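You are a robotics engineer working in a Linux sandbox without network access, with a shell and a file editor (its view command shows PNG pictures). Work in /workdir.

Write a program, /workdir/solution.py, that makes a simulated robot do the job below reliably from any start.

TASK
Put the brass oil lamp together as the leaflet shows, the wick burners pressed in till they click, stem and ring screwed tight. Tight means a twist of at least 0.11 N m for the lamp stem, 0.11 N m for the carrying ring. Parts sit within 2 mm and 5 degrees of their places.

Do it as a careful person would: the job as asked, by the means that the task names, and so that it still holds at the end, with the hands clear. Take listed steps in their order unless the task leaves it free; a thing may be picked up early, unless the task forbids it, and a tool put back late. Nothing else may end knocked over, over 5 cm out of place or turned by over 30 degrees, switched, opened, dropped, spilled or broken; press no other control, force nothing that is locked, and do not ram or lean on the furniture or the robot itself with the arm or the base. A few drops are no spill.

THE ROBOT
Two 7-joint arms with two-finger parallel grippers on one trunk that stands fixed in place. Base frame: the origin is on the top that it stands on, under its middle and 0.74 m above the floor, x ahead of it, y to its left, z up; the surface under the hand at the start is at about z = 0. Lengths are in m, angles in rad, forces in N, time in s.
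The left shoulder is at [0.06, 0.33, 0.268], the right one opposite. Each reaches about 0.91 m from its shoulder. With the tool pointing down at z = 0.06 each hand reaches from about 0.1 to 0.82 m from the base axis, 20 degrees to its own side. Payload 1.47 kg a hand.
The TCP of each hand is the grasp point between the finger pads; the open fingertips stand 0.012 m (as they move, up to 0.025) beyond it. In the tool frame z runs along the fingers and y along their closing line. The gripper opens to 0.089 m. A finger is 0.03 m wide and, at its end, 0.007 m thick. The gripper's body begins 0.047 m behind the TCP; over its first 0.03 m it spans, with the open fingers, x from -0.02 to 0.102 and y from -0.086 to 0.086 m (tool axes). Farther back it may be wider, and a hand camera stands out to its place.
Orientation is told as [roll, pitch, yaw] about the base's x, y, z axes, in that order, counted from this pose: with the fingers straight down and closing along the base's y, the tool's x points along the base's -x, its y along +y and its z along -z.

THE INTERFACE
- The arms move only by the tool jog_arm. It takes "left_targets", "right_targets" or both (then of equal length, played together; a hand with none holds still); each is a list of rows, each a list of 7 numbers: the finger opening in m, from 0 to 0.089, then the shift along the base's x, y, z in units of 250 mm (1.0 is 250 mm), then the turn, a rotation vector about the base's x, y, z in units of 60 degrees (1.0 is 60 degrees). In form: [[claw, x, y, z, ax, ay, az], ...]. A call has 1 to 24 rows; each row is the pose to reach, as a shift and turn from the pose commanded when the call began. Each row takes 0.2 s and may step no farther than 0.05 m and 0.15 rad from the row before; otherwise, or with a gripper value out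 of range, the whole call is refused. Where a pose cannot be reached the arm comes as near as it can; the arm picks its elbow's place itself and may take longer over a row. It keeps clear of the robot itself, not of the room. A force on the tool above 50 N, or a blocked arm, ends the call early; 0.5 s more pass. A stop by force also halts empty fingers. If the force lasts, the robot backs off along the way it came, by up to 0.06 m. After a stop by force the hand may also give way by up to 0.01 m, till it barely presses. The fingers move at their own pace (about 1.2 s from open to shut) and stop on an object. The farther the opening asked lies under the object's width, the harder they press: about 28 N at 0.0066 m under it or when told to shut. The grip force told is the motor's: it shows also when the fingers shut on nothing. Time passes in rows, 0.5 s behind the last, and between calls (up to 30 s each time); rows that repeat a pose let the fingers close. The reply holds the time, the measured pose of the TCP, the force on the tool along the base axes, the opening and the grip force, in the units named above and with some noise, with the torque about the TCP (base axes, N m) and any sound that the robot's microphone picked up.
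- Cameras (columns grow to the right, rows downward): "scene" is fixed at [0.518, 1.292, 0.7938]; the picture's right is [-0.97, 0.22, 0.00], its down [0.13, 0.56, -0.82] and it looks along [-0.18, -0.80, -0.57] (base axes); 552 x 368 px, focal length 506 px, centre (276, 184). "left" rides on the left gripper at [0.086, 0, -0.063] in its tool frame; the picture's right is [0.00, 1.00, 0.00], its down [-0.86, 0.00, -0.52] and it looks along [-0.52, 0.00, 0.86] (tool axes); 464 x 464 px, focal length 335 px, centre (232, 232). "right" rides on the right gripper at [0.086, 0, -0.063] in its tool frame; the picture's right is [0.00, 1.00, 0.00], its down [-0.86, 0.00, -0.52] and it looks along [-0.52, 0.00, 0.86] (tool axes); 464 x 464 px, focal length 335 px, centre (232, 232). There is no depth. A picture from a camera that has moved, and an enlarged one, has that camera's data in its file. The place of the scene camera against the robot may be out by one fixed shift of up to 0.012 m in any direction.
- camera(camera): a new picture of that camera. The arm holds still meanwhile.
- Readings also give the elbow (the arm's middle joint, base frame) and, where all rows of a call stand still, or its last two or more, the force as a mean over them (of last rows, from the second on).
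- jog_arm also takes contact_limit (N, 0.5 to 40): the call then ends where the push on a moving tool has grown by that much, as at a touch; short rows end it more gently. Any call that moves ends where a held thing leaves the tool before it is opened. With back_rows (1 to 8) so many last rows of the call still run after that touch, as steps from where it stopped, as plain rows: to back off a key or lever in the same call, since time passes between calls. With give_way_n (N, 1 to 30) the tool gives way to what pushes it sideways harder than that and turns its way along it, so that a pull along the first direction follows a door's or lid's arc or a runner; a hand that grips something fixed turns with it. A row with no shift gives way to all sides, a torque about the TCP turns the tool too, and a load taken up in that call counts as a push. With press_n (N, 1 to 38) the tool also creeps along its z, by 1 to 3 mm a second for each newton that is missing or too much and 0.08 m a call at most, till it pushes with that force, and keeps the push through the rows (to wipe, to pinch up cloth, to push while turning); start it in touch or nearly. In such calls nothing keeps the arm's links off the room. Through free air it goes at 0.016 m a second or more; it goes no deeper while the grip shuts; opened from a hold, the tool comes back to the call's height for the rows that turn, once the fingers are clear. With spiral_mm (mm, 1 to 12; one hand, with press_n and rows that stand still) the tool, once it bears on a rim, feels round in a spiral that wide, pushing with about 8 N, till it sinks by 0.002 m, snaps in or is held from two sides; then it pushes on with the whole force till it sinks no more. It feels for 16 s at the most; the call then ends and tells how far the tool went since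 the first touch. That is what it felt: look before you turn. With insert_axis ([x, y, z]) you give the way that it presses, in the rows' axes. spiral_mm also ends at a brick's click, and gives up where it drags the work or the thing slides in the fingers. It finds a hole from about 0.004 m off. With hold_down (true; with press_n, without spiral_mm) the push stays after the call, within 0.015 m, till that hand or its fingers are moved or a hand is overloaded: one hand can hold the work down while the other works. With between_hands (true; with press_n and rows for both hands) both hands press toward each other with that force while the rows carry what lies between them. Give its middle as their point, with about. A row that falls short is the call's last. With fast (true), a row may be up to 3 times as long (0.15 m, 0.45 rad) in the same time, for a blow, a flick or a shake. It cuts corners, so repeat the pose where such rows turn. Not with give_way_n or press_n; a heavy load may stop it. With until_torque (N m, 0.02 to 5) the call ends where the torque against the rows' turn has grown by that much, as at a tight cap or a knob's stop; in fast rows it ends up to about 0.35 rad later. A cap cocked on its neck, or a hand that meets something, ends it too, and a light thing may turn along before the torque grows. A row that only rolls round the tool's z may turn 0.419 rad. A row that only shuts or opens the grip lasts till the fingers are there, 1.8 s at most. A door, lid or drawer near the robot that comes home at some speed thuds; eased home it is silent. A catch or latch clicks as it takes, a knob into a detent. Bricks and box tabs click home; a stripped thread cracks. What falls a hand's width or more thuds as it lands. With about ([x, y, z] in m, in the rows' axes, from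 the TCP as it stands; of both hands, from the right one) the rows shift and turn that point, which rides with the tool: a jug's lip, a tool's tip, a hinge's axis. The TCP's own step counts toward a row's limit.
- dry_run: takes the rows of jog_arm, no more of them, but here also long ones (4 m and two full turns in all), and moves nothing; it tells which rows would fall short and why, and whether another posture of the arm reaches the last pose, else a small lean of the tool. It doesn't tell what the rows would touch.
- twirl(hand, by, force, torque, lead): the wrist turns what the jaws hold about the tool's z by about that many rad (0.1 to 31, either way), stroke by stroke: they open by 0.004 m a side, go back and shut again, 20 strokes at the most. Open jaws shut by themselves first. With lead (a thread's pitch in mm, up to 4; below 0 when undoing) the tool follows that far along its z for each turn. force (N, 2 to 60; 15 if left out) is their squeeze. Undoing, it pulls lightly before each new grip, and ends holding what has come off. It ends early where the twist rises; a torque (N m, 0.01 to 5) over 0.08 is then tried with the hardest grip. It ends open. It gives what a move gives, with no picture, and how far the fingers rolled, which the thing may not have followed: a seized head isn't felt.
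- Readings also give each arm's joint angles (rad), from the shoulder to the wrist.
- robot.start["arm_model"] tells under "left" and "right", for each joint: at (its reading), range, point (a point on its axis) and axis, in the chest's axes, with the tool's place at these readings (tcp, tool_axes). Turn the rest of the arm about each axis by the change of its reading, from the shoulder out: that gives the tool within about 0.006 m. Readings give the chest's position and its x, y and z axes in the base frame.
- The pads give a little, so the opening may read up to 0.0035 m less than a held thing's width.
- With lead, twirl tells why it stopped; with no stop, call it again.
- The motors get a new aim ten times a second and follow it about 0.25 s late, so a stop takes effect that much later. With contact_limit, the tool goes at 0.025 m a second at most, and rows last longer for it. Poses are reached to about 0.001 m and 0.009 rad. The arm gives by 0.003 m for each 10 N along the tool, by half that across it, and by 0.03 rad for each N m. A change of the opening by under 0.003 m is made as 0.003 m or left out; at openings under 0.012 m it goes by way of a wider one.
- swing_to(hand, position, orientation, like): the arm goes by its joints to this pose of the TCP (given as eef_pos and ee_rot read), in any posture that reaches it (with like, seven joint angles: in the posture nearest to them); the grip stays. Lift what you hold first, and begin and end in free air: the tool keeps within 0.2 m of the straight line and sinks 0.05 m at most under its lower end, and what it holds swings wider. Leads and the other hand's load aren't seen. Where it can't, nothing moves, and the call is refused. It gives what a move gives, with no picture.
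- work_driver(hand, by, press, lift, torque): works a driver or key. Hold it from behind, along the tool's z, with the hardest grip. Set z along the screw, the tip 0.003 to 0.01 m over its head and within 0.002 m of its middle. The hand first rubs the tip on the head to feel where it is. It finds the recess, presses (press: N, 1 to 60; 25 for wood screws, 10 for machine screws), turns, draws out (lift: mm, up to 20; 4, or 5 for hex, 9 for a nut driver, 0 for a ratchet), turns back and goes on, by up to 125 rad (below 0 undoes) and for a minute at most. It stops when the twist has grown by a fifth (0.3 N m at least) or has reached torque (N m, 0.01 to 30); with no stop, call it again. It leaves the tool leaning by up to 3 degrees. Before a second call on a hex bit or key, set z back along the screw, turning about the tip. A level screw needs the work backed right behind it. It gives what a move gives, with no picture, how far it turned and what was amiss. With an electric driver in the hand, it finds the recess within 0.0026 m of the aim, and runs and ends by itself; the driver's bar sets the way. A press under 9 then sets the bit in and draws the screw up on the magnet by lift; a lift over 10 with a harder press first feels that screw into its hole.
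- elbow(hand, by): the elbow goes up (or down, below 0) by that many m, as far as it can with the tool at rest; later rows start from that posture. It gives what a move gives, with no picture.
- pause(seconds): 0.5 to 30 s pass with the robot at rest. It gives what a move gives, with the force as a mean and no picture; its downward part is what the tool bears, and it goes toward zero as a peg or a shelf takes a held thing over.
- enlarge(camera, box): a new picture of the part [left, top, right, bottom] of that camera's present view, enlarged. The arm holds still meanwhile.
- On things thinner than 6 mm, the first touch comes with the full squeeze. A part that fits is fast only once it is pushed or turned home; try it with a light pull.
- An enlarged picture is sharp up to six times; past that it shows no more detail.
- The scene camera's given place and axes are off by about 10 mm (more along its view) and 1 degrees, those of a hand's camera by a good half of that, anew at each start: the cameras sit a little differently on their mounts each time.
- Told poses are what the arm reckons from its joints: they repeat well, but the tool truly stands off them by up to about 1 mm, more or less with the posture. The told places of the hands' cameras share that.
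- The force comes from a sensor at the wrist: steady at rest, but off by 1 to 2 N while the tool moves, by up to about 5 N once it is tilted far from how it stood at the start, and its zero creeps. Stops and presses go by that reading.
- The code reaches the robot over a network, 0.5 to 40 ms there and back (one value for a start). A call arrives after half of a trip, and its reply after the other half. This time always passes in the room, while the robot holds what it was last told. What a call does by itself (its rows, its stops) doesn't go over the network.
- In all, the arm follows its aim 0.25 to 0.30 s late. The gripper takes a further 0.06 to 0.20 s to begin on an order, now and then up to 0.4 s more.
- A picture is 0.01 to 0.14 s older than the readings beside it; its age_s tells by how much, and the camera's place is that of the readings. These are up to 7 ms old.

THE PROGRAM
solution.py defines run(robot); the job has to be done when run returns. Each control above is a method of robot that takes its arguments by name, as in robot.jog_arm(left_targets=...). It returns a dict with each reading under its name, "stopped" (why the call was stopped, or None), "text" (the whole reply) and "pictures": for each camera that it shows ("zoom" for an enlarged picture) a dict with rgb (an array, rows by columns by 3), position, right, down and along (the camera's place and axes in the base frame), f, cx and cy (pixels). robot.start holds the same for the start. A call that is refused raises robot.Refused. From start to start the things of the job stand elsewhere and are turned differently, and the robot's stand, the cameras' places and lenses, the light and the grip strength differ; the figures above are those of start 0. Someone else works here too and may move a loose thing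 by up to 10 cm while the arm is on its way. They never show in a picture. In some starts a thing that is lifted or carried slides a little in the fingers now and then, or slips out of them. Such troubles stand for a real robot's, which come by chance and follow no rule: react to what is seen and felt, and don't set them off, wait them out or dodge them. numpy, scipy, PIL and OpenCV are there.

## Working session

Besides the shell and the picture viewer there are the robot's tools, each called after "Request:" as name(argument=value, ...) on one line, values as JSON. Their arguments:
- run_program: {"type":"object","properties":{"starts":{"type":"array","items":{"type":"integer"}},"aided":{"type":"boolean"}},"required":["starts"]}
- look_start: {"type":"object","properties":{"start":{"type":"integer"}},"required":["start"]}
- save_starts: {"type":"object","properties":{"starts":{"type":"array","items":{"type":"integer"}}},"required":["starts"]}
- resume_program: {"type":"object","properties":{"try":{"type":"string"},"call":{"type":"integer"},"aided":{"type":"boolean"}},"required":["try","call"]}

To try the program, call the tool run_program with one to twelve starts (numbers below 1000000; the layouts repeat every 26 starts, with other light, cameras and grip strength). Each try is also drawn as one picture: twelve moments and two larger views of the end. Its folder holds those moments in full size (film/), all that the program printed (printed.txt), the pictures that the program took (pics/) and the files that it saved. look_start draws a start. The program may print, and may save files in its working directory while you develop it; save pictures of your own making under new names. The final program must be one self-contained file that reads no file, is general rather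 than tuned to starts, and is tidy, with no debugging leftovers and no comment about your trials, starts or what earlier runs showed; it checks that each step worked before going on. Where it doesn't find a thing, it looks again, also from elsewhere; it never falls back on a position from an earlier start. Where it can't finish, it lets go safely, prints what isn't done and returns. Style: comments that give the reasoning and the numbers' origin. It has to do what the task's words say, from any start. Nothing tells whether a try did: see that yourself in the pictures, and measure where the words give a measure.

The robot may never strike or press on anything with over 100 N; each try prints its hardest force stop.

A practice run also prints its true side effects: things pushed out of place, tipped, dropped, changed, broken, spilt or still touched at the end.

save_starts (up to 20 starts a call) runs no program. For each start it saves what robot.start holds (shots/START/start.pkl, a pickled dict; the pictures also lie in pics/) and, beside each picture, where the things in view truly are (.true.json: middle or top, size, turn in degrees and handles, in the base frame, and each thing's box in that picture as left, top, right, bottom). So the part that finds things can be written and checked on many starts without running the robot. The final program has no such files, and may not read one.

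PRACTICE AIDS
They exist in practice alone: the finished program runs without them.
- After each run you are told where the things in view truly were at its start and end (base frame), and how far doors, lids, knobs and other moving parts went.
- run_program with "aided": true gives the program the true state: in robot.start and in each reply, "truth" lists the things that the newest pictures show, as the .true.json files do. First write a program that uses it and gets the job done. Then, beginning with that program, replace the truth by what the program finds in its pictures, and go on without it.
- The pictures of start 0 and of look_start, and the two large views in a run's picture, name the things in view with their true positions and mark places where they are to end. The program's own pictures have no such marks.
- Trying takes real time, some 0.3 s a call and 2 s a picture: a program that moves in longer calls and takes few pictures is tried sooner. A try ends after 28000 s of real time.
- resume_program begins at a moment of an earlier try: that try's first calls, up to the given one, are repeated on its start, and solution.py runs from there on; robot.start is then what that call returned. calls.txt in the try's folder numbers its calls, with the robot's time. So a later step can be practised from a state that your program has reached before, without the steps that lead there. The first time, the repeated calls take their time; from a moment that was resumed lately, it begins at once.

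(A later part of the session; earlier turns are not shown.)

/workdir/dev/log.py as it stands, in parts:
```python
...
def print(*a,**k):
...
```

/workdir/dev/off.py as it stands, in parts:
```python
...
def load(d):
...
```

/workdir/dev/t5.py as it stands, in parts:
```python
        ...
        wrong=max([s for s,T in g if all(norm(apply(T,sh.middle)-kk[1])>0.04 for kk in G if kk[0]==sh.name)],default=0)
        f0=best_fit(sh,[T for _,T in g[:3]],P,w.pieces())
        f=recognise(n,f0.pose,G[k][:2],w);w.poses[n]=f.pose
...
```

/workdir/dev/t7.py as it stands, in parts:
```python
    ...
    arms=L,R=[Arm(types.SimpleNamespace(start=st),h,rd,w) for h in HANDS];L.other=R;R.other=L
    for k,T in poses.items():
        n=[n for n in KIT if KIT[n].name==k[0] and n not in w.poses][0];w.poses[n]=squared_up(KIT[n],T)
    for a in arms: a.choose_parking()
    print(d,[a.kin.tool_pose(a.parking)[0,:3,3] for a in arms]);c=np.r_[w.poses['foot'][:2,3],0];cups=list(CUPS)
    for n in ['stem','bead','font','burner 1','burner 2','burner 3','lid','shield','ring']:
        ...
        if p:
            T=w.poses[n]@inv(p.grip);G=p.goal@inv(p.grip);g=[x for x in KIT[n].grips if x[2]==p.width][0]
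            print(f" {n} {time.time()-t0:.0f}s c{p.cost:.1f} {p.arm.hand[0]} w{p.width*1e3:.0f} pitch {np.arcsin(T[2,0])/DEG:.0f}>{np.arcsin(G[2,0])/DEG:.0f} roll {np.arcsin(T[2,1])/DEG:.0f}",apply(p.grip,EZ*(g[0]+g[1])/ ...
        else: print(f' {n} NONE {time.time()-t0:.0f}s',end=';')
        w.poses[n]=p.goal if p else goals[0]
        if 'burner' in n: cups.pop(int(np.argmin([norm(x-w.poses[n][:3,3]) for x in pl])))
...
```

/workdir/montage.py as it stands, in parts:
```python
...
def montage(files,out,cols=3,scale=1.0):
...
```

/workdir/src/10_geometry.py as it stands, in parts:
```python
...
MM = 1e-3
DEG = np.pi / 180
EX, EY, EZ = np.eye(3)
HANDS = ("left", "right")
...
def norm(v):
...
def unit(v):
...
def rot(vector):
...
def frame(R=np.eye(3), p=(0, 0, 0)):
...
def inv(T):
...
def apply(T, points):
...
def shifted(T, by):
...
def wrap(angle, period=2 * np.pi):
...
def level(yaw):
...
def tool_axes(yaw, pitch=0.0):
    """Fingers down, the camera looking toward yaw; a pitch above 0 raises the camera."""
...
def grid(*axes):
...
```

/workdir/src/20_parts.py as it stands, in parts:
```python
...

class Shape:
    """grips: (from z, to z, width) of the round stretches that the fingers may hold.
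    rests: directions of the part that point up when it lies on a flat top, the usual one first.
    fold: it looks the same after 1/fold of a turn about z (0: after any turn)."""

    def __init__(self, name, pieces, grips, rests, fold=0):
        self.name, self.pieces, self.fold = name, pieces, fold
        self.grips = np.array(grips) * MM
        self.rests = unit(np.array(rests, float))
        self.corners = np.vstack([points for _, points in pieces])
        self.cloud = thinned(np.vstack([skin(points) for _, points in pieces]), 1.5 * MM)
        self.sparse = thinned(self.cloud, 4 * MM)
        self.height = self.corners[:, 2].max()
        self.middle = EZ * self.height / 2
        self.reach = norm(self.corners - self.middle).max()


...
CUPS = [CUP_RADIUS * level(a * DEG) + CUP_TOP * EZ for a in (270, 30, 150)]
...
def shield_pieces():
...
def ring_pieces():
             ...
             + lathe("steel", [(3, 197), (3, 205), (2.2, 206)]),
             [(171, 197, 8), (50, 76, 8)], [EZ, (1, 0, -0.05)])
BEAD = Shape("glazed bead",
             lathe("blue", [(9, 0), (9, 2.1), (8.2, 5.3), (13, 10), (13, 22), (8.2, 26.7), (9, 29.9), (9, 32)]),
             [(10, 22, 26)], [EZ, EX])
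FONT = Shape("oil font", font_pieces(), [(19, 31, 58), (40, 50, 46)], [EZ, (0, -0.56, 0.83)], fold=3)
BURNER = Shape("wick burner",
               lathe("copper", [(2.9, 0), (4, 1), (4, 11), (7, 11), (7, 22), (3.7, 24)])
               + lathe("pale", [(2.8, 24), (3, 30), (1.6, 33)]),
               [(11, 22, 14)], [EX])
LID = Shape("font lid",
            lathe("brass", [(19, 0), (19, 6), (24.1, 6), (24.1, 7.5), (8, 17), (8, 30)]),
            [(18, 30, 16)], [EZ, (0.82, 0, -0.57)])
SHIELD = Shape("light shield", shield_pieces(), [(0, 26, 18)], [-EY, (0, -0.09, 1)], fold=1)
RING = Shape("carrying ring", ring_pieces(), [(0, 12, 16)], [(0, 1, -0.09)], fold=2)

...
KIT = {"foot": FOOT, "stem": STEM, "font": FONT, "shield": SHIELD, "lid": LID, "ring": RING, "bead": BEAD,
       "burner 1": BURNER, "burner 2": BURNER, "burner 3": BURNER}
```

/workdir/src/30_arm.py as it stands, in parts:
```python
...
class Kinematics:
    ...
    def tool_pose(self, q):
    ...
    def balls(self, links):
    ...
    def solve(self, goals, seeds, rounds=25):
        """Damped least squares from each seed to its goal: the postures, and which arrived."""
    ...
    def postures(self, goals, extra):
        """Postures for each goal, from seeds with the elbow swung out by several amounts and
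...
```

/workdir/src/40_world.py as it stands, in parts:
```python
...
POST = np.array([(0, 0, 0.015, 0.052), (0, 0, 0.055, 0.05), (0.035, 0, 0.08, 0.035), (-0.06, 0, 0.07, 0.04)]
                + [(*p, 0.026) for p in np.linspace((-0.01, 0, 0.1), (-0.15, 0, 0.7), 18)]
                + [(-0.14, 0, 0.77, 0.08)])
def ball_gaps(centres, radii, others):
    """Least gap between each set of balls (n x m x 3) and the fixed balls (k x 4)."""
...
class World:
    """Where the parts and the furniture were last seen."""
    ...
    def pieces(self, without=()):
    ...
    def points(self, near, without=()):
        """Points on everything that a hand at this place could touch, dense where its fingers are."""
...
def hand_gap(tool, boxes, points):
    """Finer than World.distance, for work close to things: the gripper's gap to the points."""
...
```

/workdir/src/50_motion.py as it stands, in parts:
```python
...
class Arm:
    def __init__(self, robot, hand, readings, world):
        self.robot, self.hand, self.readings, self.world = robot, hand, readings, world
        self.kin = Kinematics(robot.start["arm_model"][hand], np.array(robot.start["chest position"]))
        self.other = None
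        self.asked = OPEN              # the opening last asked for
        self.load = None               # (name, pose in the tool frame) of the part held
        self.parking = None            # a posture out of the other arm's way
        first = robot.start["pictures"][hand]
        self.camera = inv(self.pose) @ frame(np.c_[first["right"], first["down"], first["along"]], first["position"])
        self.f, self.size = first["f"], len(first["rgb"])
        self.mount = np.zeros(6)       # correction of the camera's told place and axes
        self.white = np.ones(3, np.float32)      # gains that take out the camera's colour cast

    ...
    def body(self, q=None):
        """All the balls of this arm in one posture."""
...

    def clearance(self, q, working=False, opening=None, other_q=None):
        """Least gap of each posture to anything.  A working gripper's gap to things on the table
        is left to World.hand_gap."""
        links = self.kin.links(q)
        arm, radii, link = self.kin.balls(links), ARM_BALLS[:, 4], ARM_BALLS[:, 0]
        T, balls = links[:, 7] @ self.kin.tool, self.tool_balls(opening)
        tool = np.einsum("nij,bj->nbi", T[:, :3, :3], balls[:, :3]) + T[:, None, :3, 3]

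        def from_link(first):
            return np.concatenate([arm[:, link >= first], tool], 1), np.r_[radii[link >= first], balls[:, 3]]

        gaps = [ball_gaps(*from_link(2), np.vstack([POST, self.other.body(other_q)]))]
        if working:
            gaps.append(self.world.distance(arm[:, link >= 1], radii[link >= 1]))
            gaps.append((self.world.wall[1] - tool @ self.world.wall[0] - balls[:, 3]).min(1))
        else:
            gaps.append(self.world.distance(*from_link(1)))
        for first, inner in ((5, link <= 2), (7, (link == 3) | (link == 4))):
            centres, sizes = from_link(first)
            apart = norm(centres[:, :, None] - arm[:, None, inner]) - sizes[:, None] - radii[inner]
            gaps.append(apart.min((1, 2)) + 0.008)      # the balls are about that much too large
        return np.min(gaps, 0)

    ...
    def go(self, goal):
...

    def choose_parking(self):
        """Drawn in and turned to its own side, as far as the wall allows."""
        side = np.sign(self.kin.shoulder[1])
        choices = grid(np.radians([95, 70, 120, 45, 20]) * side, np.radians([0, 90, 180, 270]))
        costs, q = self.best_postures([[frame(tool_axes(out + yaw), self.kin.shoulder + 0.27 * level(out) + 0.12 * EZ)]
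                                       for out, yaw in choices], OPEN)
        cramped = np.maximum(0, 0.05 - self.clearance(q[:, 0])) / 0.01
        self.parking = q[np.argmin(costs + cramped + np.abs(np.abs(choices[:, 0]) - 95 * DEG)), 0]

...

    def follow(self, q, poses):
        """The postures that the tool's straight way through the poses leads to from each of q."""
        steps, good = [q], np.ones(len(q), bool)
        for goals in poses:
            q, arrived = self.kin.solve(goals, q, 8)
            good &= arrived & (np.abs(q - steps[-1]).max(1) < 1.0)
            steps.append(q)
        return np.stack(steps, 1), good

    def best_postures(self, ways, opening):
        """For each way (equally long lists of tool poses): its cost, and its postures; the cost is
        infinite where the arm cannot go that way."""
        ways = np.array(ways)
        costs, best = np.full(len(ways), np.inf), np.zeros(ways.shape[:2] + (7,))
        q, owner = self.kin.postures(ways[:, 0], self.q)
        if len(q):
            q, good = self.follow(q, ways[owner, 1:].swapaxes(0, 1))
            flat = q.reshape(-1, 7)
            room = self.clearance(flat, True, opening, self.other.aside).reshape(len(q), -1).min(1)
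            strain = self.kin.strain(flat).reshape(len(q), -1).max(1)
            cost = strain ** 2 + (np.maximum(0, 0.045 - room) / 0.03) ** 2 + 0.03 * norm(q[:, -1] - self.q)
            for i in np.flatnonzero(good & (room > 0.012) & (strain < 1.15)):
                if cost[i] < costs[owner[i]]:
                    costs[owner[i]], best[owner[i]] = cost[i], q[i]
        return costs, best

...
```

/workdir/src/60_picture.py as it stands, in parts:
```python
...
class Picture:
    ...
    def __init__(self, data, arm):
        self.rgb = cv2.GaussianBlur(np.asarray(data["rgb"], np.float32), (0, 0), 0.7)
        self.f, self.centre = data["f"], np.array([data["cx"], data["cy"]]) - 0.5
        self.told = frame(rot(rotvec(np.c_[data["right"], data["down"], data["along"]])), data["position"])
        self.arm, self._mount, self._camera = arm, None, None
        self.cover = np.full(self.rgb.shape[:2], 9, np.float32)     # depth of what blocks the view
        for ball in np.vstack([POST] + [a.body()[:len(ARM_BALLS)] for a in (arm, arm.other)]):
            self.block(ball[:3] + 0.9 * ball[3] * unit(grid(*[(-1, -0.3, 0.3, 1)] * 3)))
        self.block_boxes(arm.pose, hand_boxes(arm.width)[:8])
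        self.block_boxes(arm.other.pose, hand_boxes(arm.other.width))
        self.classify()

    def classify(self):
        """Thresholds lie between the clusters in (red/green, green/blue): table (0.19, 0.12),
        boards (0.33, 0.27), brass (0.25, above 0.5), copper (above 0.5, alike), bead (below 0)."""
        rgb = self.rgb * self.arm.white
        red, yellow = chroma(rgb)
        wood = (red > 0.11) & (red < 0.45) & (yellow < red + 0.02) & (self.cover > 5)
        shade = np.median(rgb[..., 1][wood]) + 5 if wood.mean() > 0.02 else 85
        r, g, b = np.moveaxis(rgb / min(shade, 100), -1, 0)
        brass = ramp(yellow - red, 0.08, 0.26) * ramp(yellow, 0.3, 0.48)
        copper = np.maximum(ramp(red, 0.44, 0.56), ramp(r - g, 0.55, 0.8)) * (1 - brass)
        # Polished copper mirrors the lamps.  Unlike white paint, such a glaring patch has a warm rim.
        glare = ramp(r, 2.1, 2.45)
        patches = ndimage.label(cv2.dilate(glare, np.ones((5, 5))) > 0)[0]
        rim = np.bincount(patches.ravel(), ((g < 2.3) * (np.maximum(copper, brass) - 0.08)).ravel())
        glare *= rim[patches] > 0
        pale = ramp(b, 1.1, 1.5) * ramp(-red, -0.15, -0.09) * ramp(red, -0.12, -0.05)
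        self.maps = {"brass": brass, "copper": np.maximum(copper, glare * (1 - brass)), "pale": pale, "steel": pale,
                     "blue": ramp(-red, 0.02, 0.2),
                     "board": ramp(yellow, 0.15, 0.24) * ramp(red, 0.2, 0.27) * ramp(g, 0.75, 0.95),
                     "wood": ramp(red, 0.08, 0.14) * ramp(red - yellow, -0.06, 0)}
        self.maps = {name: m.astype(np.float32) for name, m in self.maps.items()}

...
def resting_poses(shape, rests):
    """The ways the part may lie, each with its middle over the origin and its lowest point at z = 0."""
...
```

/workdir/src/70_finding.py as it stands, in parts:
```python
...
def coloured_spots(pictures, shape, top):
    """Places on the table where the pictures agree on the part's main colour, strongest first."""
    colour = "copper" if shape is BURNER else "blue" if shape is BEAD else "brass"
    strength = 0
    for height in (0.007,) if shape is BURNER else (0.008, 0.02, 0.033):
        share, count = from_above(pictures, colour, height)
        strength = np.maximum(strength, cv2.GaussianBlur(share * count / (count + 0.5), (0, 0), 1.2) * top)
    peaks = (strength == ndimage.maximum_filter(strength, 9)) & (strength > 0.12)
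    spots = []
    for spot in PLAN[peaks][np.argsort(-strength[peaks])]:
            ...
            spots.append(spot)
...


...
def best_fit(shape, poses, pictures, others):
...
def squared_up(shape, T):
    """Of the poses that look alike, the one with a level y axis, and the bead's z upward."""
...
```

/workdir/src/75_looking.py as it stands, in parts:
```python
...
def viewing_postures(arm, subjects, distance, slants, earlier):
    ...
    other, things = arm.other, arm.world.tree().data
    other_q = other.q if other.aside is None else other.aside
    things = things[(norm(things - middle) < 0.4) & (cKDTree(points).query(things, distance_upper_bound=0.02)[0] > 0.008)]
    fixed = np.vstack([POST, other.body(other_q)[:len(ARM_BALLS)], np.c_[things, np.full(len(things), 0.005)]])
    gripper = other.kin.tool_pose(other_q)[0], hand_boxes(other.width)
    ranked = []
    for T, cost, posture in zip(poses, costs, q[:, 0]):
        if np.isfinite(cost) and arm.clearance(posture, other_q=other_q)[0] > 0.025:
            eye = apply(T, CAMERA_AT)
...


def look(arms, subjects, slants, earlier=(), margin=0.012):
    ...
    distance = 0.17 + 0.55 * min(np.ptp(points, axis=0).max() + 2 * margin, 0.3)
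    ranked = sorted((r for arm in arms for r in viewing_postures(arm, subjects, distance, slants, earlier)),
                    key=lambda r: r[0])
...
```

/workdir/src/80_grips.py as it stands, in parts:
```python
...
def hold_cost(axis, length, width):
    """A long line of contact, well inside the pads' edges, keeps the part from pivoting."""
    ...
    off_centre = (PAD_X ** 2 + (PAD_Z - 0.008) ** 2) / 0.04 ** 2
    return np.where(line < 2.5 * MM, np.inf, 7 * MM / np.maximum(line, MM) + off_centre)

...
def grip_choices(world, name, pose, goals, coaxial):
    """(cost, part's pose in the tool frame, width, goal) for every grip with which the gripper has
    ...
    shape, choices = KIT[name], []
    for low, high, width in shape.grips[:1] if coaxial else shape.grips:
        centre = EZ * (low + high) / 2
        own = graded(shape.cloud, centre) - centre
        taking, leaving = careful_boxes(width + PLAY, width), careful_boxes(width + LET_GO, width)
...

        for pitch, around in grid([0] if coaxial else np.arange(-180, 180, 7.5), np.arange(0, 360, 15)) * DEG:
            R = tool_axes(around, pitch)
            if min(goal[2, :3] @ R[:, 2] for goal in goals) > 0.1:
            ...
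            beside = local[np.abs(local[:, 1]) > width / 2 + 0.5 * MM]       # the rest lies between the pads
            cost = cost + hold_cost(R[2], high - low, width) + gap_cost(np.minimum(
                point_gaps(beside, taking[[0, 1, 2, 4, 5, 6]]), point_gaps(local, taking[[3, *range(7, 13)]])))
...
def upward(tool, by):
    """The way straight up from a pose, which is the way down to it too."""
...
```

```bash
cd /workdir && cat > /tmp/d.py <<'EOF'
exec(open('dev/off.py').read())
w=World();c=np.array([.4,.2,0])
for n,z in dict(foot=0,stem=.04,bead=.086,font=.118).items(): w.poses[n]=frame(p=c+EZ*z)
for n in ('burner 1','ring'):
    T=squared_up(KIT[n],shifted(next(resting_poses(KIT[n],KIT[n].rests)),[.3,-.2,0]))
    if n=='ring': w.poses['lid']=frame(p=c+EZ*.162);w.poses['shield']=frame(p=c+EZ*.192)
    p=apply(w.poses['font'],CUPS[0])-EZ*.006 if n!='ring' else c+EZ*.24
    ch=grip_choices(w,n,T,[frame(rot(EZ*y*DEG),p) for y in range(0,360,15)],False);seen={}
    for k,g,wd,G in ch:
        a=T@inv(g);b=G@inv(g);key=(round(np.arcsin(a[2,0])/DEG),round(np.arcsin(b[2,0].clip(-1,1))/DEG),abs(round(np.arcsin(a[2,1])/DEG)))
        seen.setdefault(key,[]).append((round(k,1),apply(g,EZ*KIT[n].grips[0,:2].mean())[::2]*1e3))
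    print(n,[(k,len(v),*v[0]) for k,v in seen.items() if k[2]==0])
EOF
python3 /tmp/d.py | sed 's/array//g; s/np.float64//g; s/  */ /g'
```

```text
burner 1 [((0, -90, 0), 15, (2.2), ([ 9., 21.])), ((0, 90, 0), 15, (2.2), ([-9., 21.])), ((60, -30, 0), 15, (3.0), ([-10.5, 23. ])), ((7, -82, 0), 16, (3.1), ([ 7.5, 23. ])), ((-7, 82, 0), 16, (3.1), ([-7.5, 23. ])), ((52, -38, 0), 15, (3.3), ([-10.5, 23. ])), ((45, -45, 0), 15, (3.7), ([-9., 24.])), ((7, -83, 0), 1, (4.6), ([13.5, 23. ])), ((-7, 83, 0), 1, (4.6), ([-13.5, 23. ]))]
ring [((13, -82, 0), 12, (2.0), ([-9., 21.])), ((-13, 82, 0), 12, (2.0), ([ 9., 21.])), ((13, -83, 0), 1, (2.0), ([-9., 21.])), ((-13, 83, 0), 1, (2.0), ([ 9., 21.])), ((20, -75, 0), 13, (2.1), ([-9., 21.])), ((-20, 75, 0), 13, (2.1), ([ 9., 21.])), ((5, -90, 0), 13, (2.1), ([-9., 21.])), ((-5, 90, 0), 13, (2.1), ([ 9., 21.])), ((28, -67, 0), 12, (2.1), ([-10.5, 21. ])), ((-28, 67, 0), 12, (2.1), ([10.5, 21. ])), ((28, -68, 0), 1, (2.1), ([-10.5, 21. ])), ((-28, 68, 0), 1, (2.1), ([10.5, 21. ])), ((35, -60, 0), 13, (2.2), ([-10.5, 21. ])), ((-35, 60, 0), 13, (2.2), ([10.5, 21. ])), ((43, -53, 0), 1, (2.3), ([-12., 20.])), ((43, -52, 0), 12, (2.3), ([-12., 20.])), ((50, -45, 0), 13, (2.4), ([-13.5, 18. ])), ((58, -38, 0), 12, (2.5), ([-13.5, 17. ])), ((58, -37, 0), 1, (2.5), ([-13.5, 17. ])), ((65, -30, 0), 14, (3.5), ([-13.5, 16. ]))]
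```

```bash
cd /workdir && python3 - <<'EOF'
s=open('dev/t5.py').read()
s=s.replace("f0=best_fit(sh,[T for _,T in g[:3]],P,w.pieces())","f0=best_fit(sh,[T for _,T in g[:1]],P,w.pieces())")
s+="    pickle.dump(w.__dict__,open(d+'/world.pkl','wb'))\n"
open('dev/t5.py','w').write(s)
s=open('dev/t7.py').read()
i=s.index("    A,fa=");j=s.index("    arms=L")
s=s[:i]+"    w.__dict__.update(pickle.load(open(d+'/world.pkl','rb')))\n"+s[j:]
i=s.index("    for k,T in poses");j=s.index("    for a in arms: a.choose")
s=s[:i]+s[j:]
s=s.replace("else: print(f' {n} NONE {time.time()-t0:.0f}s',end=';')","""else:
            ch=grip_choices(w,n,w.poses[n],goals,False)[:400]
            print(f' {n} NONE',w.poses[n][:3,3],len(ch),ch and [(a.hand[0],[int(np.isfinite(a.best_postures([upward(X@inv(x[1]),.05) for x in ch for X in [w.poses[n] if k else x[3]]],.03)[0]).sum()) for k in (1,0)]) for a in arms],end=';')""")
s=s.replace("        if p:\n","        if p and p.cost<2: pass\n        elif p:\n")
open('dev/t7.py','w').write(s)
EOF
export OMP_NUM_THREADS=1 OPENBLAS_NUM_THREADS=1; (python3 dev/t5.py runs/009_start{0,3,9} > /tmp/o1 2>&1 &  python3 dev/t5.py runs/009_start{19,22,24} > /tmp/o2 2>&1; wait); cat /tmp/o1 /tmp/o2 | grep -o "shield [^t]*t[0-9/]*\|burner 3.*\|Error.*"|sed 's/  */ /g';  (python3 dev/t7.py runs/009_start{0,3,9} > /tmp/o1 2>&1 &  python3 dev/t7.py runs/009_start{19,22,24} > /tmp/o2 2>&1; wait); cat /tmp/o1 /tmp/o2 | sed 's/array//g; s/  */ /g'
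```

```text
shield s0.68/-0.01 q0.90>0.99 [0.1 0.2 0.2] t90/90
burner 3 s0.44/0.21 q0.70>0.92 [0.1 0.2 0. ] t90/90
shield s0.47/0.07 q0.87>0.95 [-0.2 -0.2 0.2] t5/6
burner 3 s0.51/0.50 q0.75>0.94 [-0.1 0. -0. ] t90/90
shield s0.30/-0.16 q0.86>0.99 [-0.2 -0.6 -0.8] t73/73
burner 3 s0.46/0.23 q0.76>0.96 [-0.1 0.2 -0. ] t90/90
shield s0.66/-0.06 q0.93>0.98 [-0.1 0.3 0.2] t90/90
burner 3 s0.42/0.38 q0.83>0.92 [ 0.1 0.2 -0. ] t90/90
shield s0.63/0.07 q0.94>0.97 [ 0.1 -0.1 0.2] t90/90
burner 3 s0.30/0.30 q0.55>0.00 [234. 13. 0.] t90/90
shield s0.56/-0.07 q0.95>0.97 [-0.3 0.2 -1.8] t71/71
burner 3 s0.47/0.04 q0.79>0.93 [-0.6 0.8 -1.3] t89/90
runs/009_start0 [([0.04, 0.6 , 0.39]), ([-0.08, -0.56, 0.39])]
 burner 1 NONE [0.11 0.17 0.01] 327 [('l', [0, 231]), ('r', [0, 102])]; burner 2 2s c4.0 r w14 pitch 52>-38 roll 0 [-10.5 23. ]; burner 3 1s c3.3 r w14 pitch 0>90 roll -0 [-9. 21.]; ring NONE [0.19 0.32 0.01] 183 [('l', [0, 179]), ('r', [0, 90])];
runs/009_start3 [([0.04, 0.6 , 0.39]), ([-0.08, -0.56, 0.39])]
 burner 1 4s c2.4 r w14 pitch 0>90 roll -0 [-9. 21.]; burner 2 NONE [0.46 0.06 0.02] 0 []; burner 3 1s c3.1 r w14 pitch -0>-90 roll 0 [ 9. 21.]; ring 1s c2.8 r w16 pitch 13>-82 roll 0 [-9. 21.];
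runs/009_start9 [([0.04, 0.6 , 0.39]), ([ 0.04, -0.6 , 0.39])]
 burner 1 4s c2.4 l w14 pitch 0>90 roll 0 [-9. 21.]; burner 2 NONE [ 0.12 -0.05 0.01] 208 [('l', [0, 125]), ('r', [0, 19])]; burner 3 1s c3.4 l w14 pitch -0>-90 roll 0 [ 9. 21.]; ring NONE [0.31 0.06 0.01] 0 [];
runs/009_start19 [([0.04, 0.6 , 0.39]), ([-0.07, -0.56, 0.39])]
 burner 1 4s c2.3 l w14 pitch 0>90 roll -0 [-9. 21.]; burner 2 NONE [-0.03 -0.35 0.01] 208 [('l', [0, 181]), ('r', [0, 57])]; burner 3 1s c2.6 l w14 pitch -0>-90 roll -0 [ 9. 21.]; ring 1s c4.3 l w16 pitch 20>-90 roll 19 [-9. 20.];
runs/009_start22 [([0.04, 0.6 , 0.39]), ([-0.07, -0.56, 0.39])]
 burner 1 1s c2.4 r w14 pitch -0>-90 roll 0 [ 9. 21.]; burner 2 3s c2.4 l w14 pitch -0>-90 roll 0 [ 9. 21.]; burner 3 NONE [0.61 0.15 0.01] 0 []; ring NONE [0.02 0.11 0.01] 156 [('l', [0, 109]), ('r', [0, 0])];
runs/009_start24 [([0.04, 0.6 , 0.39]), ([-0.07, -0.56, 0.39])]
 burner 1 3s c2.4 l w14 pitch -0>-90 roll 0 [ 9. 21.]; burner 2 1s c2.4 l w14 pitch -0>-90 roll 0 [ 9. 21.]; burner 3 1s c2.6 r w14 pitch -1>-90 roll 0 [ 9. 22.]; ring 1s c5.0 l w16 pitch 57>-52 roll -6 [-15. 19.];
```

```bash
cd /workdir && python3 - <<'EOF'
s=open('src/20_parts.py').read()
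s=s.replace('''class Shape:
    """grips: (from z, to z, width) of the round stretches that the fingers may hold.
    rests:''','''class Hold:
    """Where the fingers may take a part: they close along the y of these axes and touch it on a
    line along their z.  A round hold may be taken from all sides."""

    def __init__(self, centre, length, width, closing=EY, line=EZ, is_round=True):
        self.centre, self.length, self.width = np.array(centre) * MM, length * MM, width * MM
        self.axes = np.c_[np.cross(closing, line), closing, line]
        self.sides = np.arange(0, 360, 15 if is_round else 180)


def band(low, high, width):
    return Hold(EZ * (low + high) / 2, high - low, width)


def ends(height):
    return Hold(EZ * height / 2, 4, height, EZ, EY, False)


class Shape:
    """holds: the best first.
    rests:''')
s=s.replace('''name, pieces, grips, rests, fold=0):
        self.name, self.pieces, self.fold = name, pieces, fold
        self.grips = np.array(grips) * MM
''','''name, pieces, holds, rests, fold=0):
        self.name, self.pieces, self.holds, self.fold = name, pieces, holds, fold
''')
s=s.replace("[(171, 197, 8), (50, 76, 8)]","[band(171, 197, 8), band(50, 76, 8)]").replace("[(10, 22, 26)]","[band(10, 22, 26), ends(32)]")
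s=s.replace("[(19, 31, 58), (40, 50, 46)]","[band(19, 31, 58), band(40, 50, 46)]").replace("[(11, 22, 14)]","[band(11, 22, 14), ends(33)]")
s=s.replace("[(18, 30, 16)]","[band(18, 30, 16), band(5, 8.5, 48)]")
s=s.replace("shield_pieces(), [(0, 26, 18)], ","shield_pieces(), [band(0, 26, 18), ends(26), Hold((0, 30, 36), 5, 3, EY, EX, False)],\n               ")
s=s.replace("ring_pieces(), [(0, 12, 16)], ","ring_pieces(), [band(0, 12, 16), Hold((0, 0, 35.7), 4, 44, EX, EY)],\n             ")
open('src/20_parts.py','w').write(s)

s=open('src/80_grips.py').read()
s=s.replace('''    for low, high, width in shape.grips[:1] if coaxial else shape.grips:
        centre = EZ * (low + high) / 2
''','''    for hold in shape.holds[:1] if coaxial else shape.holds:
        centre, width = hold.centre, hold.width
''').replace('''np.arange(0, 360, 15)) * DEG:
            R = tool_axes(around, pitch)''','''hold.sides) * DEG:
            R = hold.axes @ tool_axes(around, pitch)''').replace("hold_cost(R[2], high - low, width)","hold_cost(hold.axes[:, 2] @ R, hold.length, width)")
s=s.replace("np.where(line < 2.5 * MM,","np.where(line < 1.5 * MM,")
open('src/80_grips.py','w').write(s)

s=open('src/50_motion.py').read()
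s=s.replace("self.parking = None            # a posture out of the other arm's way","self.parkings = []             # postures out of the other arm's way")
s=s.replace('''    def clearance(self, q, working=False, opening=None, other_q=None):
        """Least gap of each posture to anything.  A working gripper's gap to things on the table
        is left to World.hand_gap."""''','''    def clearance(self, q, working=False, opening=None, planning=False):
        """Least gap of each posture to anything.  A working gripper's gap to things on the table
        is left to hand_gap.  In planning, the other arm is taken to make way if it can."""''')
s=s.replace('''        gaps = [ball_gaps(*from_link(2), np.vstack([POST, self.other.body(other_q)]))]
''','''        others = self.other.parkings if planning and self.other.can_make_way else [self.other.q]
        gaps = [ball_gaps(*from_link(2), POST), np.max([ball_gaps(*from_link(2), self.other.body(o)) for o in others], 0)]
''')
i=s.index('    def choose_parking');j=s.index('    def follow(')
s=s[:i]+'''    def choose_parkings(self):
        """Drawn in and turned to its own side as far as the wall allows.  The shoulder bulges over
        things that lie near the base, so there is one posture for each way that it may point."""
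        side = np.sign(self.kin.shoulder[1])
        choices = grid(np.radians([95, 70, 45, 20]), np.radians([0, 90, 180, 270]))
        q, owner = self.kin.postures([frame(tool_axes(side * out + yaw), self.kin.shoulder + 0.29 * level(side * out) + 0.12 * EZ)
                                      for out, yaw in choices], self.q)
        room, strain = self.clearance(q), self.kin.strain(q)
        costs = strain + np.maximum(0, 0.05 - room) / 0.01 - choices[owner, 0] + 0.1 * np.abs(q[:, 6])
        for i in np.argsort(costs):
            if room[i] > 0.025 and strain[i] < 1 and all(abs(wrap(q[i, 0] - p[0])) > 0.9 for p in self.parkings):
                self.parkings.append(q[i])

    @property
    def can_make_way(self):
        return bool(self.parkings) and not self.load

    def parking_for(self, balls):
        """The nearest parking posture that leaves these balls of the other arm ample room."""
        return max(self.parkings, key=lambda q: min(self.gap_to(balls, q), 0.08) - 0.003 * norm(q - self.q))

    def gap_to(self, balls, q=None):
        return ball_gaps(balls[None, :, :3], balls[:, 3], self.body(q))[0]

    def travel(self, postures):
        """Goes to the last of the postures, once the other arm has left room for all of them."""
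        needed = np.vstack([self.body(q) for q in postures])
        if self.other.can_make_way:
            try:
                if self.other.gap_to(needed) > 0.06:
                    return self.go(postures[-1])
            except NoWay:
                pass
            self.other.go(self.other.parking_for(needed))
        self.go(postures[-1])

'''+s[j:]
s=s.replace("self.clearance(flat, True, opening, self.other.aside)","self.clearance(flat, True, opening, planning=True)")
open('src/50_motion.py','w').write(s)

s=open('src/75_looking.py').read()
s=s.replace("    other_q = other.q if other.aside is None else other.aside\n","")
s=s.replace("other.body(other_q)[","other.body()[").replace("other.kin.tool_pose(other_q)[0]","other.pose").replace("other_q=other_q","planning=True")
s=s.replace('''    ranked = sorted((r for arm''','''    middle = np.r_[points.mean(0) + 0.1 * EZ, 0.1][None]
    for arm in arms[0], arms[0].other:
        if arm.can_make_way and arm.other in arms and arm.gap_to(middle) < 0 and arm not in arms:
            arm.go(arm.parking_for(middle))
    ranked = sorted((r for arm''') if False else s
open('src/75_looking.py','w').write(s)

s=open('src/60_picture.py').read()
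s=s.replace('''"pale": pale, "steel": pale,
                     "blue"''','''"dull copper": copper,
                     "pale": pale, "steel": pale, "blue"''')
open('src/60_picture.py','w').write(s)
s=open('src/70_finding.py').read()
s=s.replace('colour = "copper" if shape is BURNER','colour = "dull copper" if shape is BURNER')
open('src/70_finding.py','w').write(s)
s=open('dev/t7.py').read()
s=s.replace("choose_parking()","choose_parkings()").replace("[a.kin.tool_pose(a.parking)[0,:3,3] for a in arms]","[np.array(a.parkings)[:,0] for a in arms]")
s=s.replace("g=[x for x in KIT[n].grips if x[2]==p.width][0]","g=[x for x in KIT[n].holds if x.width==p.width][0]").replace("EZ*(g[0]+g[1])/2","g.centre")
s=s.replace("        w.poses[n]=p.goal if","""        if not p:
            for a in arms:
                q,o=a.kin.postures([w.poses[n]@inv(x[1]) for x in ch[::3]]+[np.eye(4)],a.q)
                if len(q): r=a.clearance(q,True,.03,True);i=np.argsort(-r)[:2];print('room',r[i]*1e3,'strain',a.kin.strain(q)[i],end=';')
        w.poses[n]=p.goal if""")
open('dev/t7.py','w').write(s)
EOF
export OMP_NUM_THREADS=1 OPENBLAS_NUM_THREADS=1; (python3 dev/t5.py runs/009_start{0,3,9} > /tmp/o1 2>&1 &  python3 dev/t5.py runs/009_start{19,22,24} > /tmp/o2 2>&1; wait); cat /tmp/o1 /tmp/o2 | grep -o "burner 3.*\|Error.*"|sed 's/  */ /g';  (python3 dev/t7.py runs/009_start{0,3,9} > /tmp/o1 2>&1 &  python3 dev/t7.py runs/009_start{19,22,24} > /tmp/o2 2>&1; wait); cat /tmp/o1 /tmp/o2 | sed 's/array//g; s/  */ /g'; python3 -c "
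import pickle;print(pickle.load(open('shots/0/start.pkl','rb'))['arm_model']['left']['range'])"
```

```text
burner 3 s0.41/0.00 q0.72>0.92 [0.1 0.2 0. ] t90/90
burner 3 s0.42/-0.22 q0.81>0.94 [-0.6 -0.7 -0. ] t90/90
burner 3 s0.46/0.00 q0.76>0.96 [-0.1 0.2 -0. ] t90/90
burner 3 s0.32/0.00 q0.79>1.00 [ 0. 0.3 -0. ] t90/90
burner 3 s0.15/0.00 q0.56>0.84 [-0.1 0.6 -0. ] t90/90
burner 3 s0.47/0.00 q0.79>0.93 [-0.6 0.8 -1.3] t89/90
Traceback (most recent call last):
 File "/workdir/dev/t7.py", line 9, in <module>
 print(d,[np.(a.parkings)[:,0] for a in arms]);c=np.r_[w.poses['foot'][:2,3],0];cups=list(CUPS)
 ~~~~~~~~~~~~~~~~~~~~^^^^^
IndexError: too many indices for : is 1-dimensional, but 2 were indexed
Traceback (most recent call last):
 File "/workdir/dev/t7.py", line 9, in <module>
 print(d,[np.(a.parkings)[:,0] for a in arms]);c=np.r_[w.poses['foot'][:2,3],0];cups=list(CUPS)
 ~~~~~~~~~~~~~~~~~~~~^^^^^
IndexError: too many indices for : is 1-dimensional, but 2 were indexed
[[-3.05433, 3.05433], [-2.02458, 2.05949], [-3.05433, 3.05433], [-0.05236, 3.15905], [-3.05433, 3.05433], [-1.65806, 3.10669], [-3.05433, 3.05433]]
```

```bash
cd /workdir && cat > /tmp/d.py <<'EOF'
exec(open('dev/off.py').read())
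st=pickle.load(open("shots/0/start.pkl",'rb'));w=World();rd=dict(st)
w.__dict__.update(pickle.load(open('runs/009_start0/world.pkl','rb')))
arms=L,R=[Arm(types.SimpleNamespace(start=st),h,rd,w) for h in HANDS];L.other=R;R.other=L
print(w.wall)
for a in arms:
    a.choose_parkings();print(np.array(a.parkings),a.clearance(a.q))
    side=np.sign(a.kin.shoulder[1])
    q,o=a.kin.postures([frame(tool_axes(side*1.2),a.kin.shoulder+0.29*level(side*1.2)+.12*EZ)],a.q);print(np.c_[q,a.clearance(q)*1e3,a.kin.strain(q)][::2])
EOF
python3 /tmp/d.py | sed 's/array//g; s/np.float64//g; s/  */ /g'
```

```text
(([ 0.71, -0.71, 0. ]), (0.4814102694495157))
[[-1.64 -0.61 -0.01 2.12 -0.01 1.63 0.01]
 [-2.54 -0.76 0.52 2.1 0.35 1.72 -0.44]
 [-0.72 -0.78 -0.54 2.1 -0.38 1.74 0.47]
 [ 0.62 -1.03 -0.67 2.06 -0.6 1.93 0.78]] [0.17]
[[ -2.14 -0.78 0.54 2.1 0.38 1.74 2.67 143.99 0.05]
 [ -1.79 -0.67 0.37 2.11 0.23 1.66 2.86 145.62 0.69]
 [ -0.42 -0.73 -0.47 2.11 -0.31 1.7 -2.76 144.9 0.35]
 [ 0.2 -1.03 -0.67 2.06 -0.6 1.93 -2.36 137.1 0. ]
 [ -2.08 -0.76 0.52 2.1 0.35 1.72 2.7 144.39 0.17]]
[] [0.06]
[[ -2.14 -0.78 0.54 2.1 0.38 1.74 2.67 -127.16 0.05]
 [ -1.79 -0.67 0.37 2.11 0.23 1.66 2.86 -127.22 0.69]
 [ -0.42 -0.73 -0.47 2.11 -0.31 1.7 -2.76 -127.22 0.36]
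 [ 0.2 -1.03 -0.67 2.06 -0.6 1.93 -2.36 -127.23 0. ]
 [ -2.08 -0.76 0.52 2.1 0.35 1.72 2.7 -127.21 0.17]
 [ 0.32 -1.11 -0.67 2.05 -0.66 2. -2.27 -127.22 0. ]]
```

```bash
cd /workdir && python3 - <<'EOF'
s=open('src/50_motion.py').read()
s=s.replace("np.radians([95, 70, 45, 20])","np.radians([125, 90, 55, 10, -30])").replace("0.29 * level(side * out) + 0.12 * EZ","0.26 * level(side * out) + 0.14 * EZ")
s=s.replace("- choices[owner, 0] + 0.1","+ np.abs(choices[owner, 0] - 1.4) + 0.1")
open('src/50_motion.py','w').write(s)
EOF
export OMP_NUM_THREADS=1 OPENBLAS_NUM_THREADS=1; (python3 dev/t7.py runs/009_start{0,3,9} > /tmp/o1 2>&1 &  python3 dev/t7.py runs/009_start{19,22,24} > /tmp/o2 2>&1; wait); cat /tmp/o1 /tmp/o2 | sed 's/array//g; s/  */ /g'; python3 montage.py 4 0.55 shots/{1,3,4,9,10,19,22,24}/pics/000_scene.png
```

```text
runs/009_start0 [([-1.55, -2.46, -0.19, 2.72, 0.71]), ([-2.16, -1.26, 0.55])]
 burner 1 3s c2.8 r w14 pitch -0>-90 roll 0 [ 9. 21.]; burner 2 3s c2.7 r w14 pitch 0>90 roll -0 [-9. 21.]; burner 3 1s c4.1 l w14 pitch -0>-90 roll 0 [ 9. 21.]; ring 2s c8.0 r w16 pitch 5>-90 roll -15 [-9. 24.];
runs/009_start3 [([-1.6 , -0.68, -2.5 , 0.42, 2.72, 1.41]), ([-2.21, -1.29, 0.55, -0.37])]
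 burner 1 4s c2.4 r w14 pitch 0>90 roll -0 [-9. 21.]; burner 2 2s c2.5 r w14 pitch -0>-90 roll 0 [ 9. 21.]; burner 3 1s c3.7 l w14 pitch 52>-38 roll 0 [-10.5 23. ]; ring 2s c2.6 r w16 pitch 5>-90 roll 0 [-9. 21.];
runs/009_start9 [([-1.55, -2.46, -0.65, 0.42, 2.72, 1.41]), ([-1.6 , 0.55, -0.68, -2.5 , 2.72, 1.45])]
 burner 1 5s c2.4 l w14 pitch 0>90 roll 0 [-9. 21.]; burner 2 NONE [ 0.12 -0.05 0.01] 266 [('l', [0, 143]), ('r', [0, 57])];room [-5.8 -5.81] strain [0. 0.54];room [-5.79 -5.8 ] strain [1.15 1.2 ]; burner 3 2s c2.4 r w14 pitch -0>-90 roll 0 [ 9. 21.]; ring 3s c4.2 r w44 pitch -5>90 roll -0 [10.5 20. ];
runs/009_start19 [([-1.6 , -0.68, -2.5 , 0.42, 2.72, 1.45]), ([-2.21, -1.29, 0.5 ])]
 burner 1 5s c2.3 l w14 pitch 0>90 roll -0 [-9. 21.]; burner 2 2s c2.6 l w14 pitch -0>-90 roll -0 [ 9. 21.]; burner 3 1s c2.6 r w14 pitch 0>90 roll -0 [-9. 21.]; ring 2s c3.9 r w16 pitch -35>75 roll -5 [10.5 21. ];
runs/009_start22 [([-1.55, -2.46, -0.65, 0.42, 2.72, 1.41]), ([-2.21, -1.29, 0.5 ])]
 burner 1 2s c2.4 r w14 pitch -0>-90 roll 0 [ 9. 21.]; burner 2 3s c2.3 r w14 pitch 0>90 roll -0 [-9. 21.]; burner 3 NONE [-0.04 0.2 0.01] 132 [('l', [0, 86]), ('r', [26, 1])];room [-51.93 -51.93] strain [2.54 2.54];room [20.29 20.29] strain [0. 0.]; ring NONE [0.02 0.11 0.01] 400 [('l', [48, 299]), ('r', [24, 83])];room [17.64 17.64] strain [0.04 0.04];room [17.6 17.6] strain [0. 0.];
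runs/009_start24 [([-1.6 , -0.68, -2.5 , 0.42, 2.72, 1.41]), ([-2.21, -1.29, 0.5 ])]
 burner 1 5s c2.4 l w14 pitch -0>-90 roll 0 [ 9. 21.]; burner 2 1s c2.4 l w14 pitch -0>-90 roll 0 [ 9. 21.]; burner 3 1s c2.6 r w14 pitch -1>-90 roll 0 [ 9. 22.]; ring 1s c4.5 l w16 pitch 56>-52 roll 9 [-13.5 19. ];
```

View /tmp/m.png

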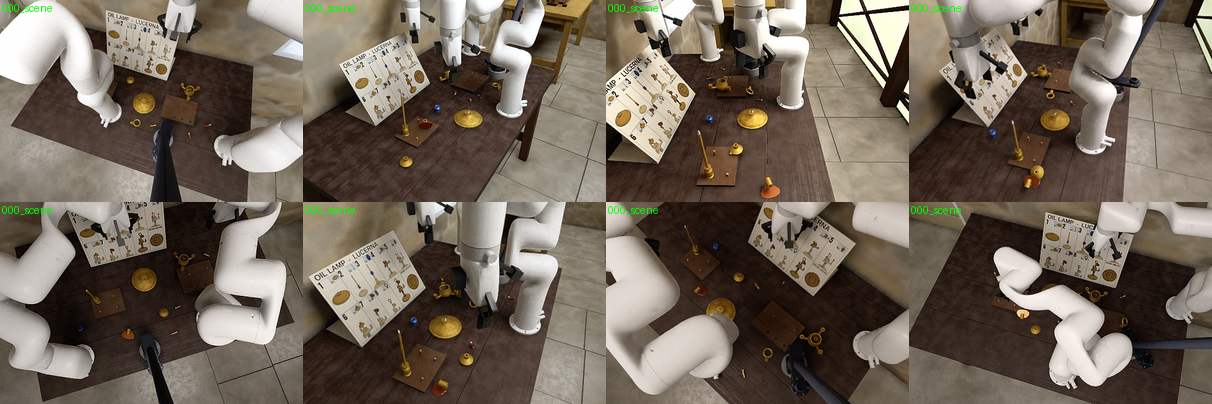

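```bash
cd /workdir && cat > /tmp/c.py <<'EOF'
exec(open('dev/off.py').read())
C=[]
for d in sorted(glob.glob('runs/009*')):
    poses,m=pickle.load(open(d+'/close.pkl','rb'))
    for r in pickle.load(open(d+'/raw.pkl','rb')):
        x=m[r['hand']];T=r['told']@frame(rot(x[3:]),x[:3]);l=apply(inv(T),[[0,0,0],[0,0,.12]]);uv=r['centre']+r['f']*l[:,:2]/l[:,2:]
        if (l[:,2]>0).all() and (uv>30).all() and (uv<[434,400]).all(): C.append((r,T))
ch=[]
for r,T in sorted(C,key=lambda c:norm(c[1][:3,3])):
    if all(norm(unit(T[:3,3])-unit(U[:3,3]))>.3 for _,U in ch): ch.append((r,T))
ims=[]
for r,T in ch[:8]:
    pr=lambda P:(lambda l:r['centre']+r['f']*l[...,:2]/l[...,2:])(apply(inv(T),P))
    m=pr(np.array([0,0,.06]));s=300/(0.26*r['f']/norm(T[:3,3]-[0,0,.06]))
    im=cv2.warpAffine((255*(r['rgb']/255)**.6).astype('u1'),np.array([[s,0,150-m[0]*s],[0,s,150-m[1]*s]]),(300,300),flags=cv2.INTER_CUBIC)
    f=lambda P:tuple(((pr(np.array(P))-m)*s+150).astype(int))
    for b in POST[:6]: cv2.circle(im,f(b[:3]),int(b[3]*s*r['f']/apply(inv(T),b[:3])[2]),(0,255,0))
    cv2.line(im,f([0,0,0]),f([.1,0,0]),(255,0,0));cv2.line(im,f([0,0,0]),f([0,.1,0]),(0,0,255));ims.append(im);print(T[:3,3],end='')
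montage(ims,'/tmp/m.png',4)
EOF
python3 /tmp/c.py
```

```text
[ 0.17 -0.11  0.18][ 0.28 -0.02  0.19][0.34 0.21 0.39][0.27 0.5  0.48]
```

View /tmp/m.png

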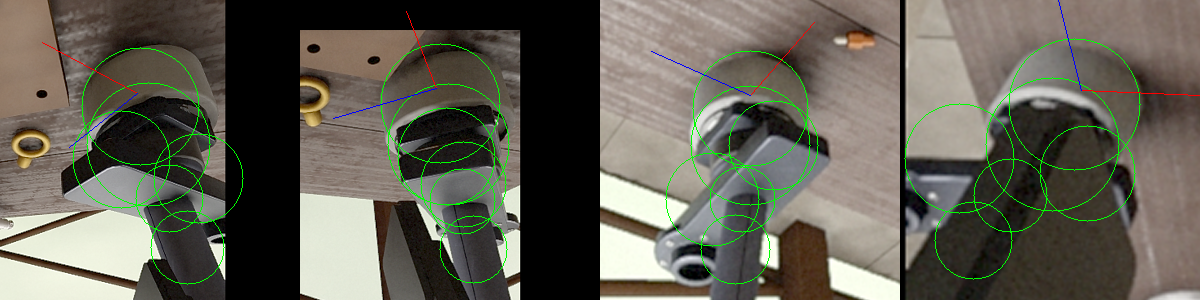

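```bash
cd /workdir && cat >> /tmp/c.py <<'EOF'
def ray(i,u):
    r,T=ch[i];l=apply(inv(T),[0,0,.06]);m=r['centre']+r['f']*l[:2]/l[2];s=300/(0.26*r['f']/norm(T[:3,3]-[0,0,.06]))
    return T[:3,3],unit(T[:3,:3]@np.r_[((np.array(u)-150)/s+m-r['centre'])/r['f'],1])
def tri(*o):
    A=[np.eye(3)-np.outer(d,d) for p,d in o];x=np.linalg.solve(sum(A),sum(a@p for a,(p,d) in zip(A,o)));return x*1e3,np.array([norm(a@(x-p))*1e3 for a,(p,d) in zip(A,o)])
print();print(tri(ray(2,(203,122)),ray(1,(105,175)),ray(0,(63,182))));print(tri(ray(2,(230,152)),ray(1,(190,157)),ray(0,(122,168))))
EOF
python3 /tmp/c.py | tail -2
```

```text
(array([ 84.24,  13.82, 105.06]), array([5.12, 6.26, 5.63]))
(array([ 68.99, -24.96, 103.08]), array([3.27, 2.6 , 5.47]))
```

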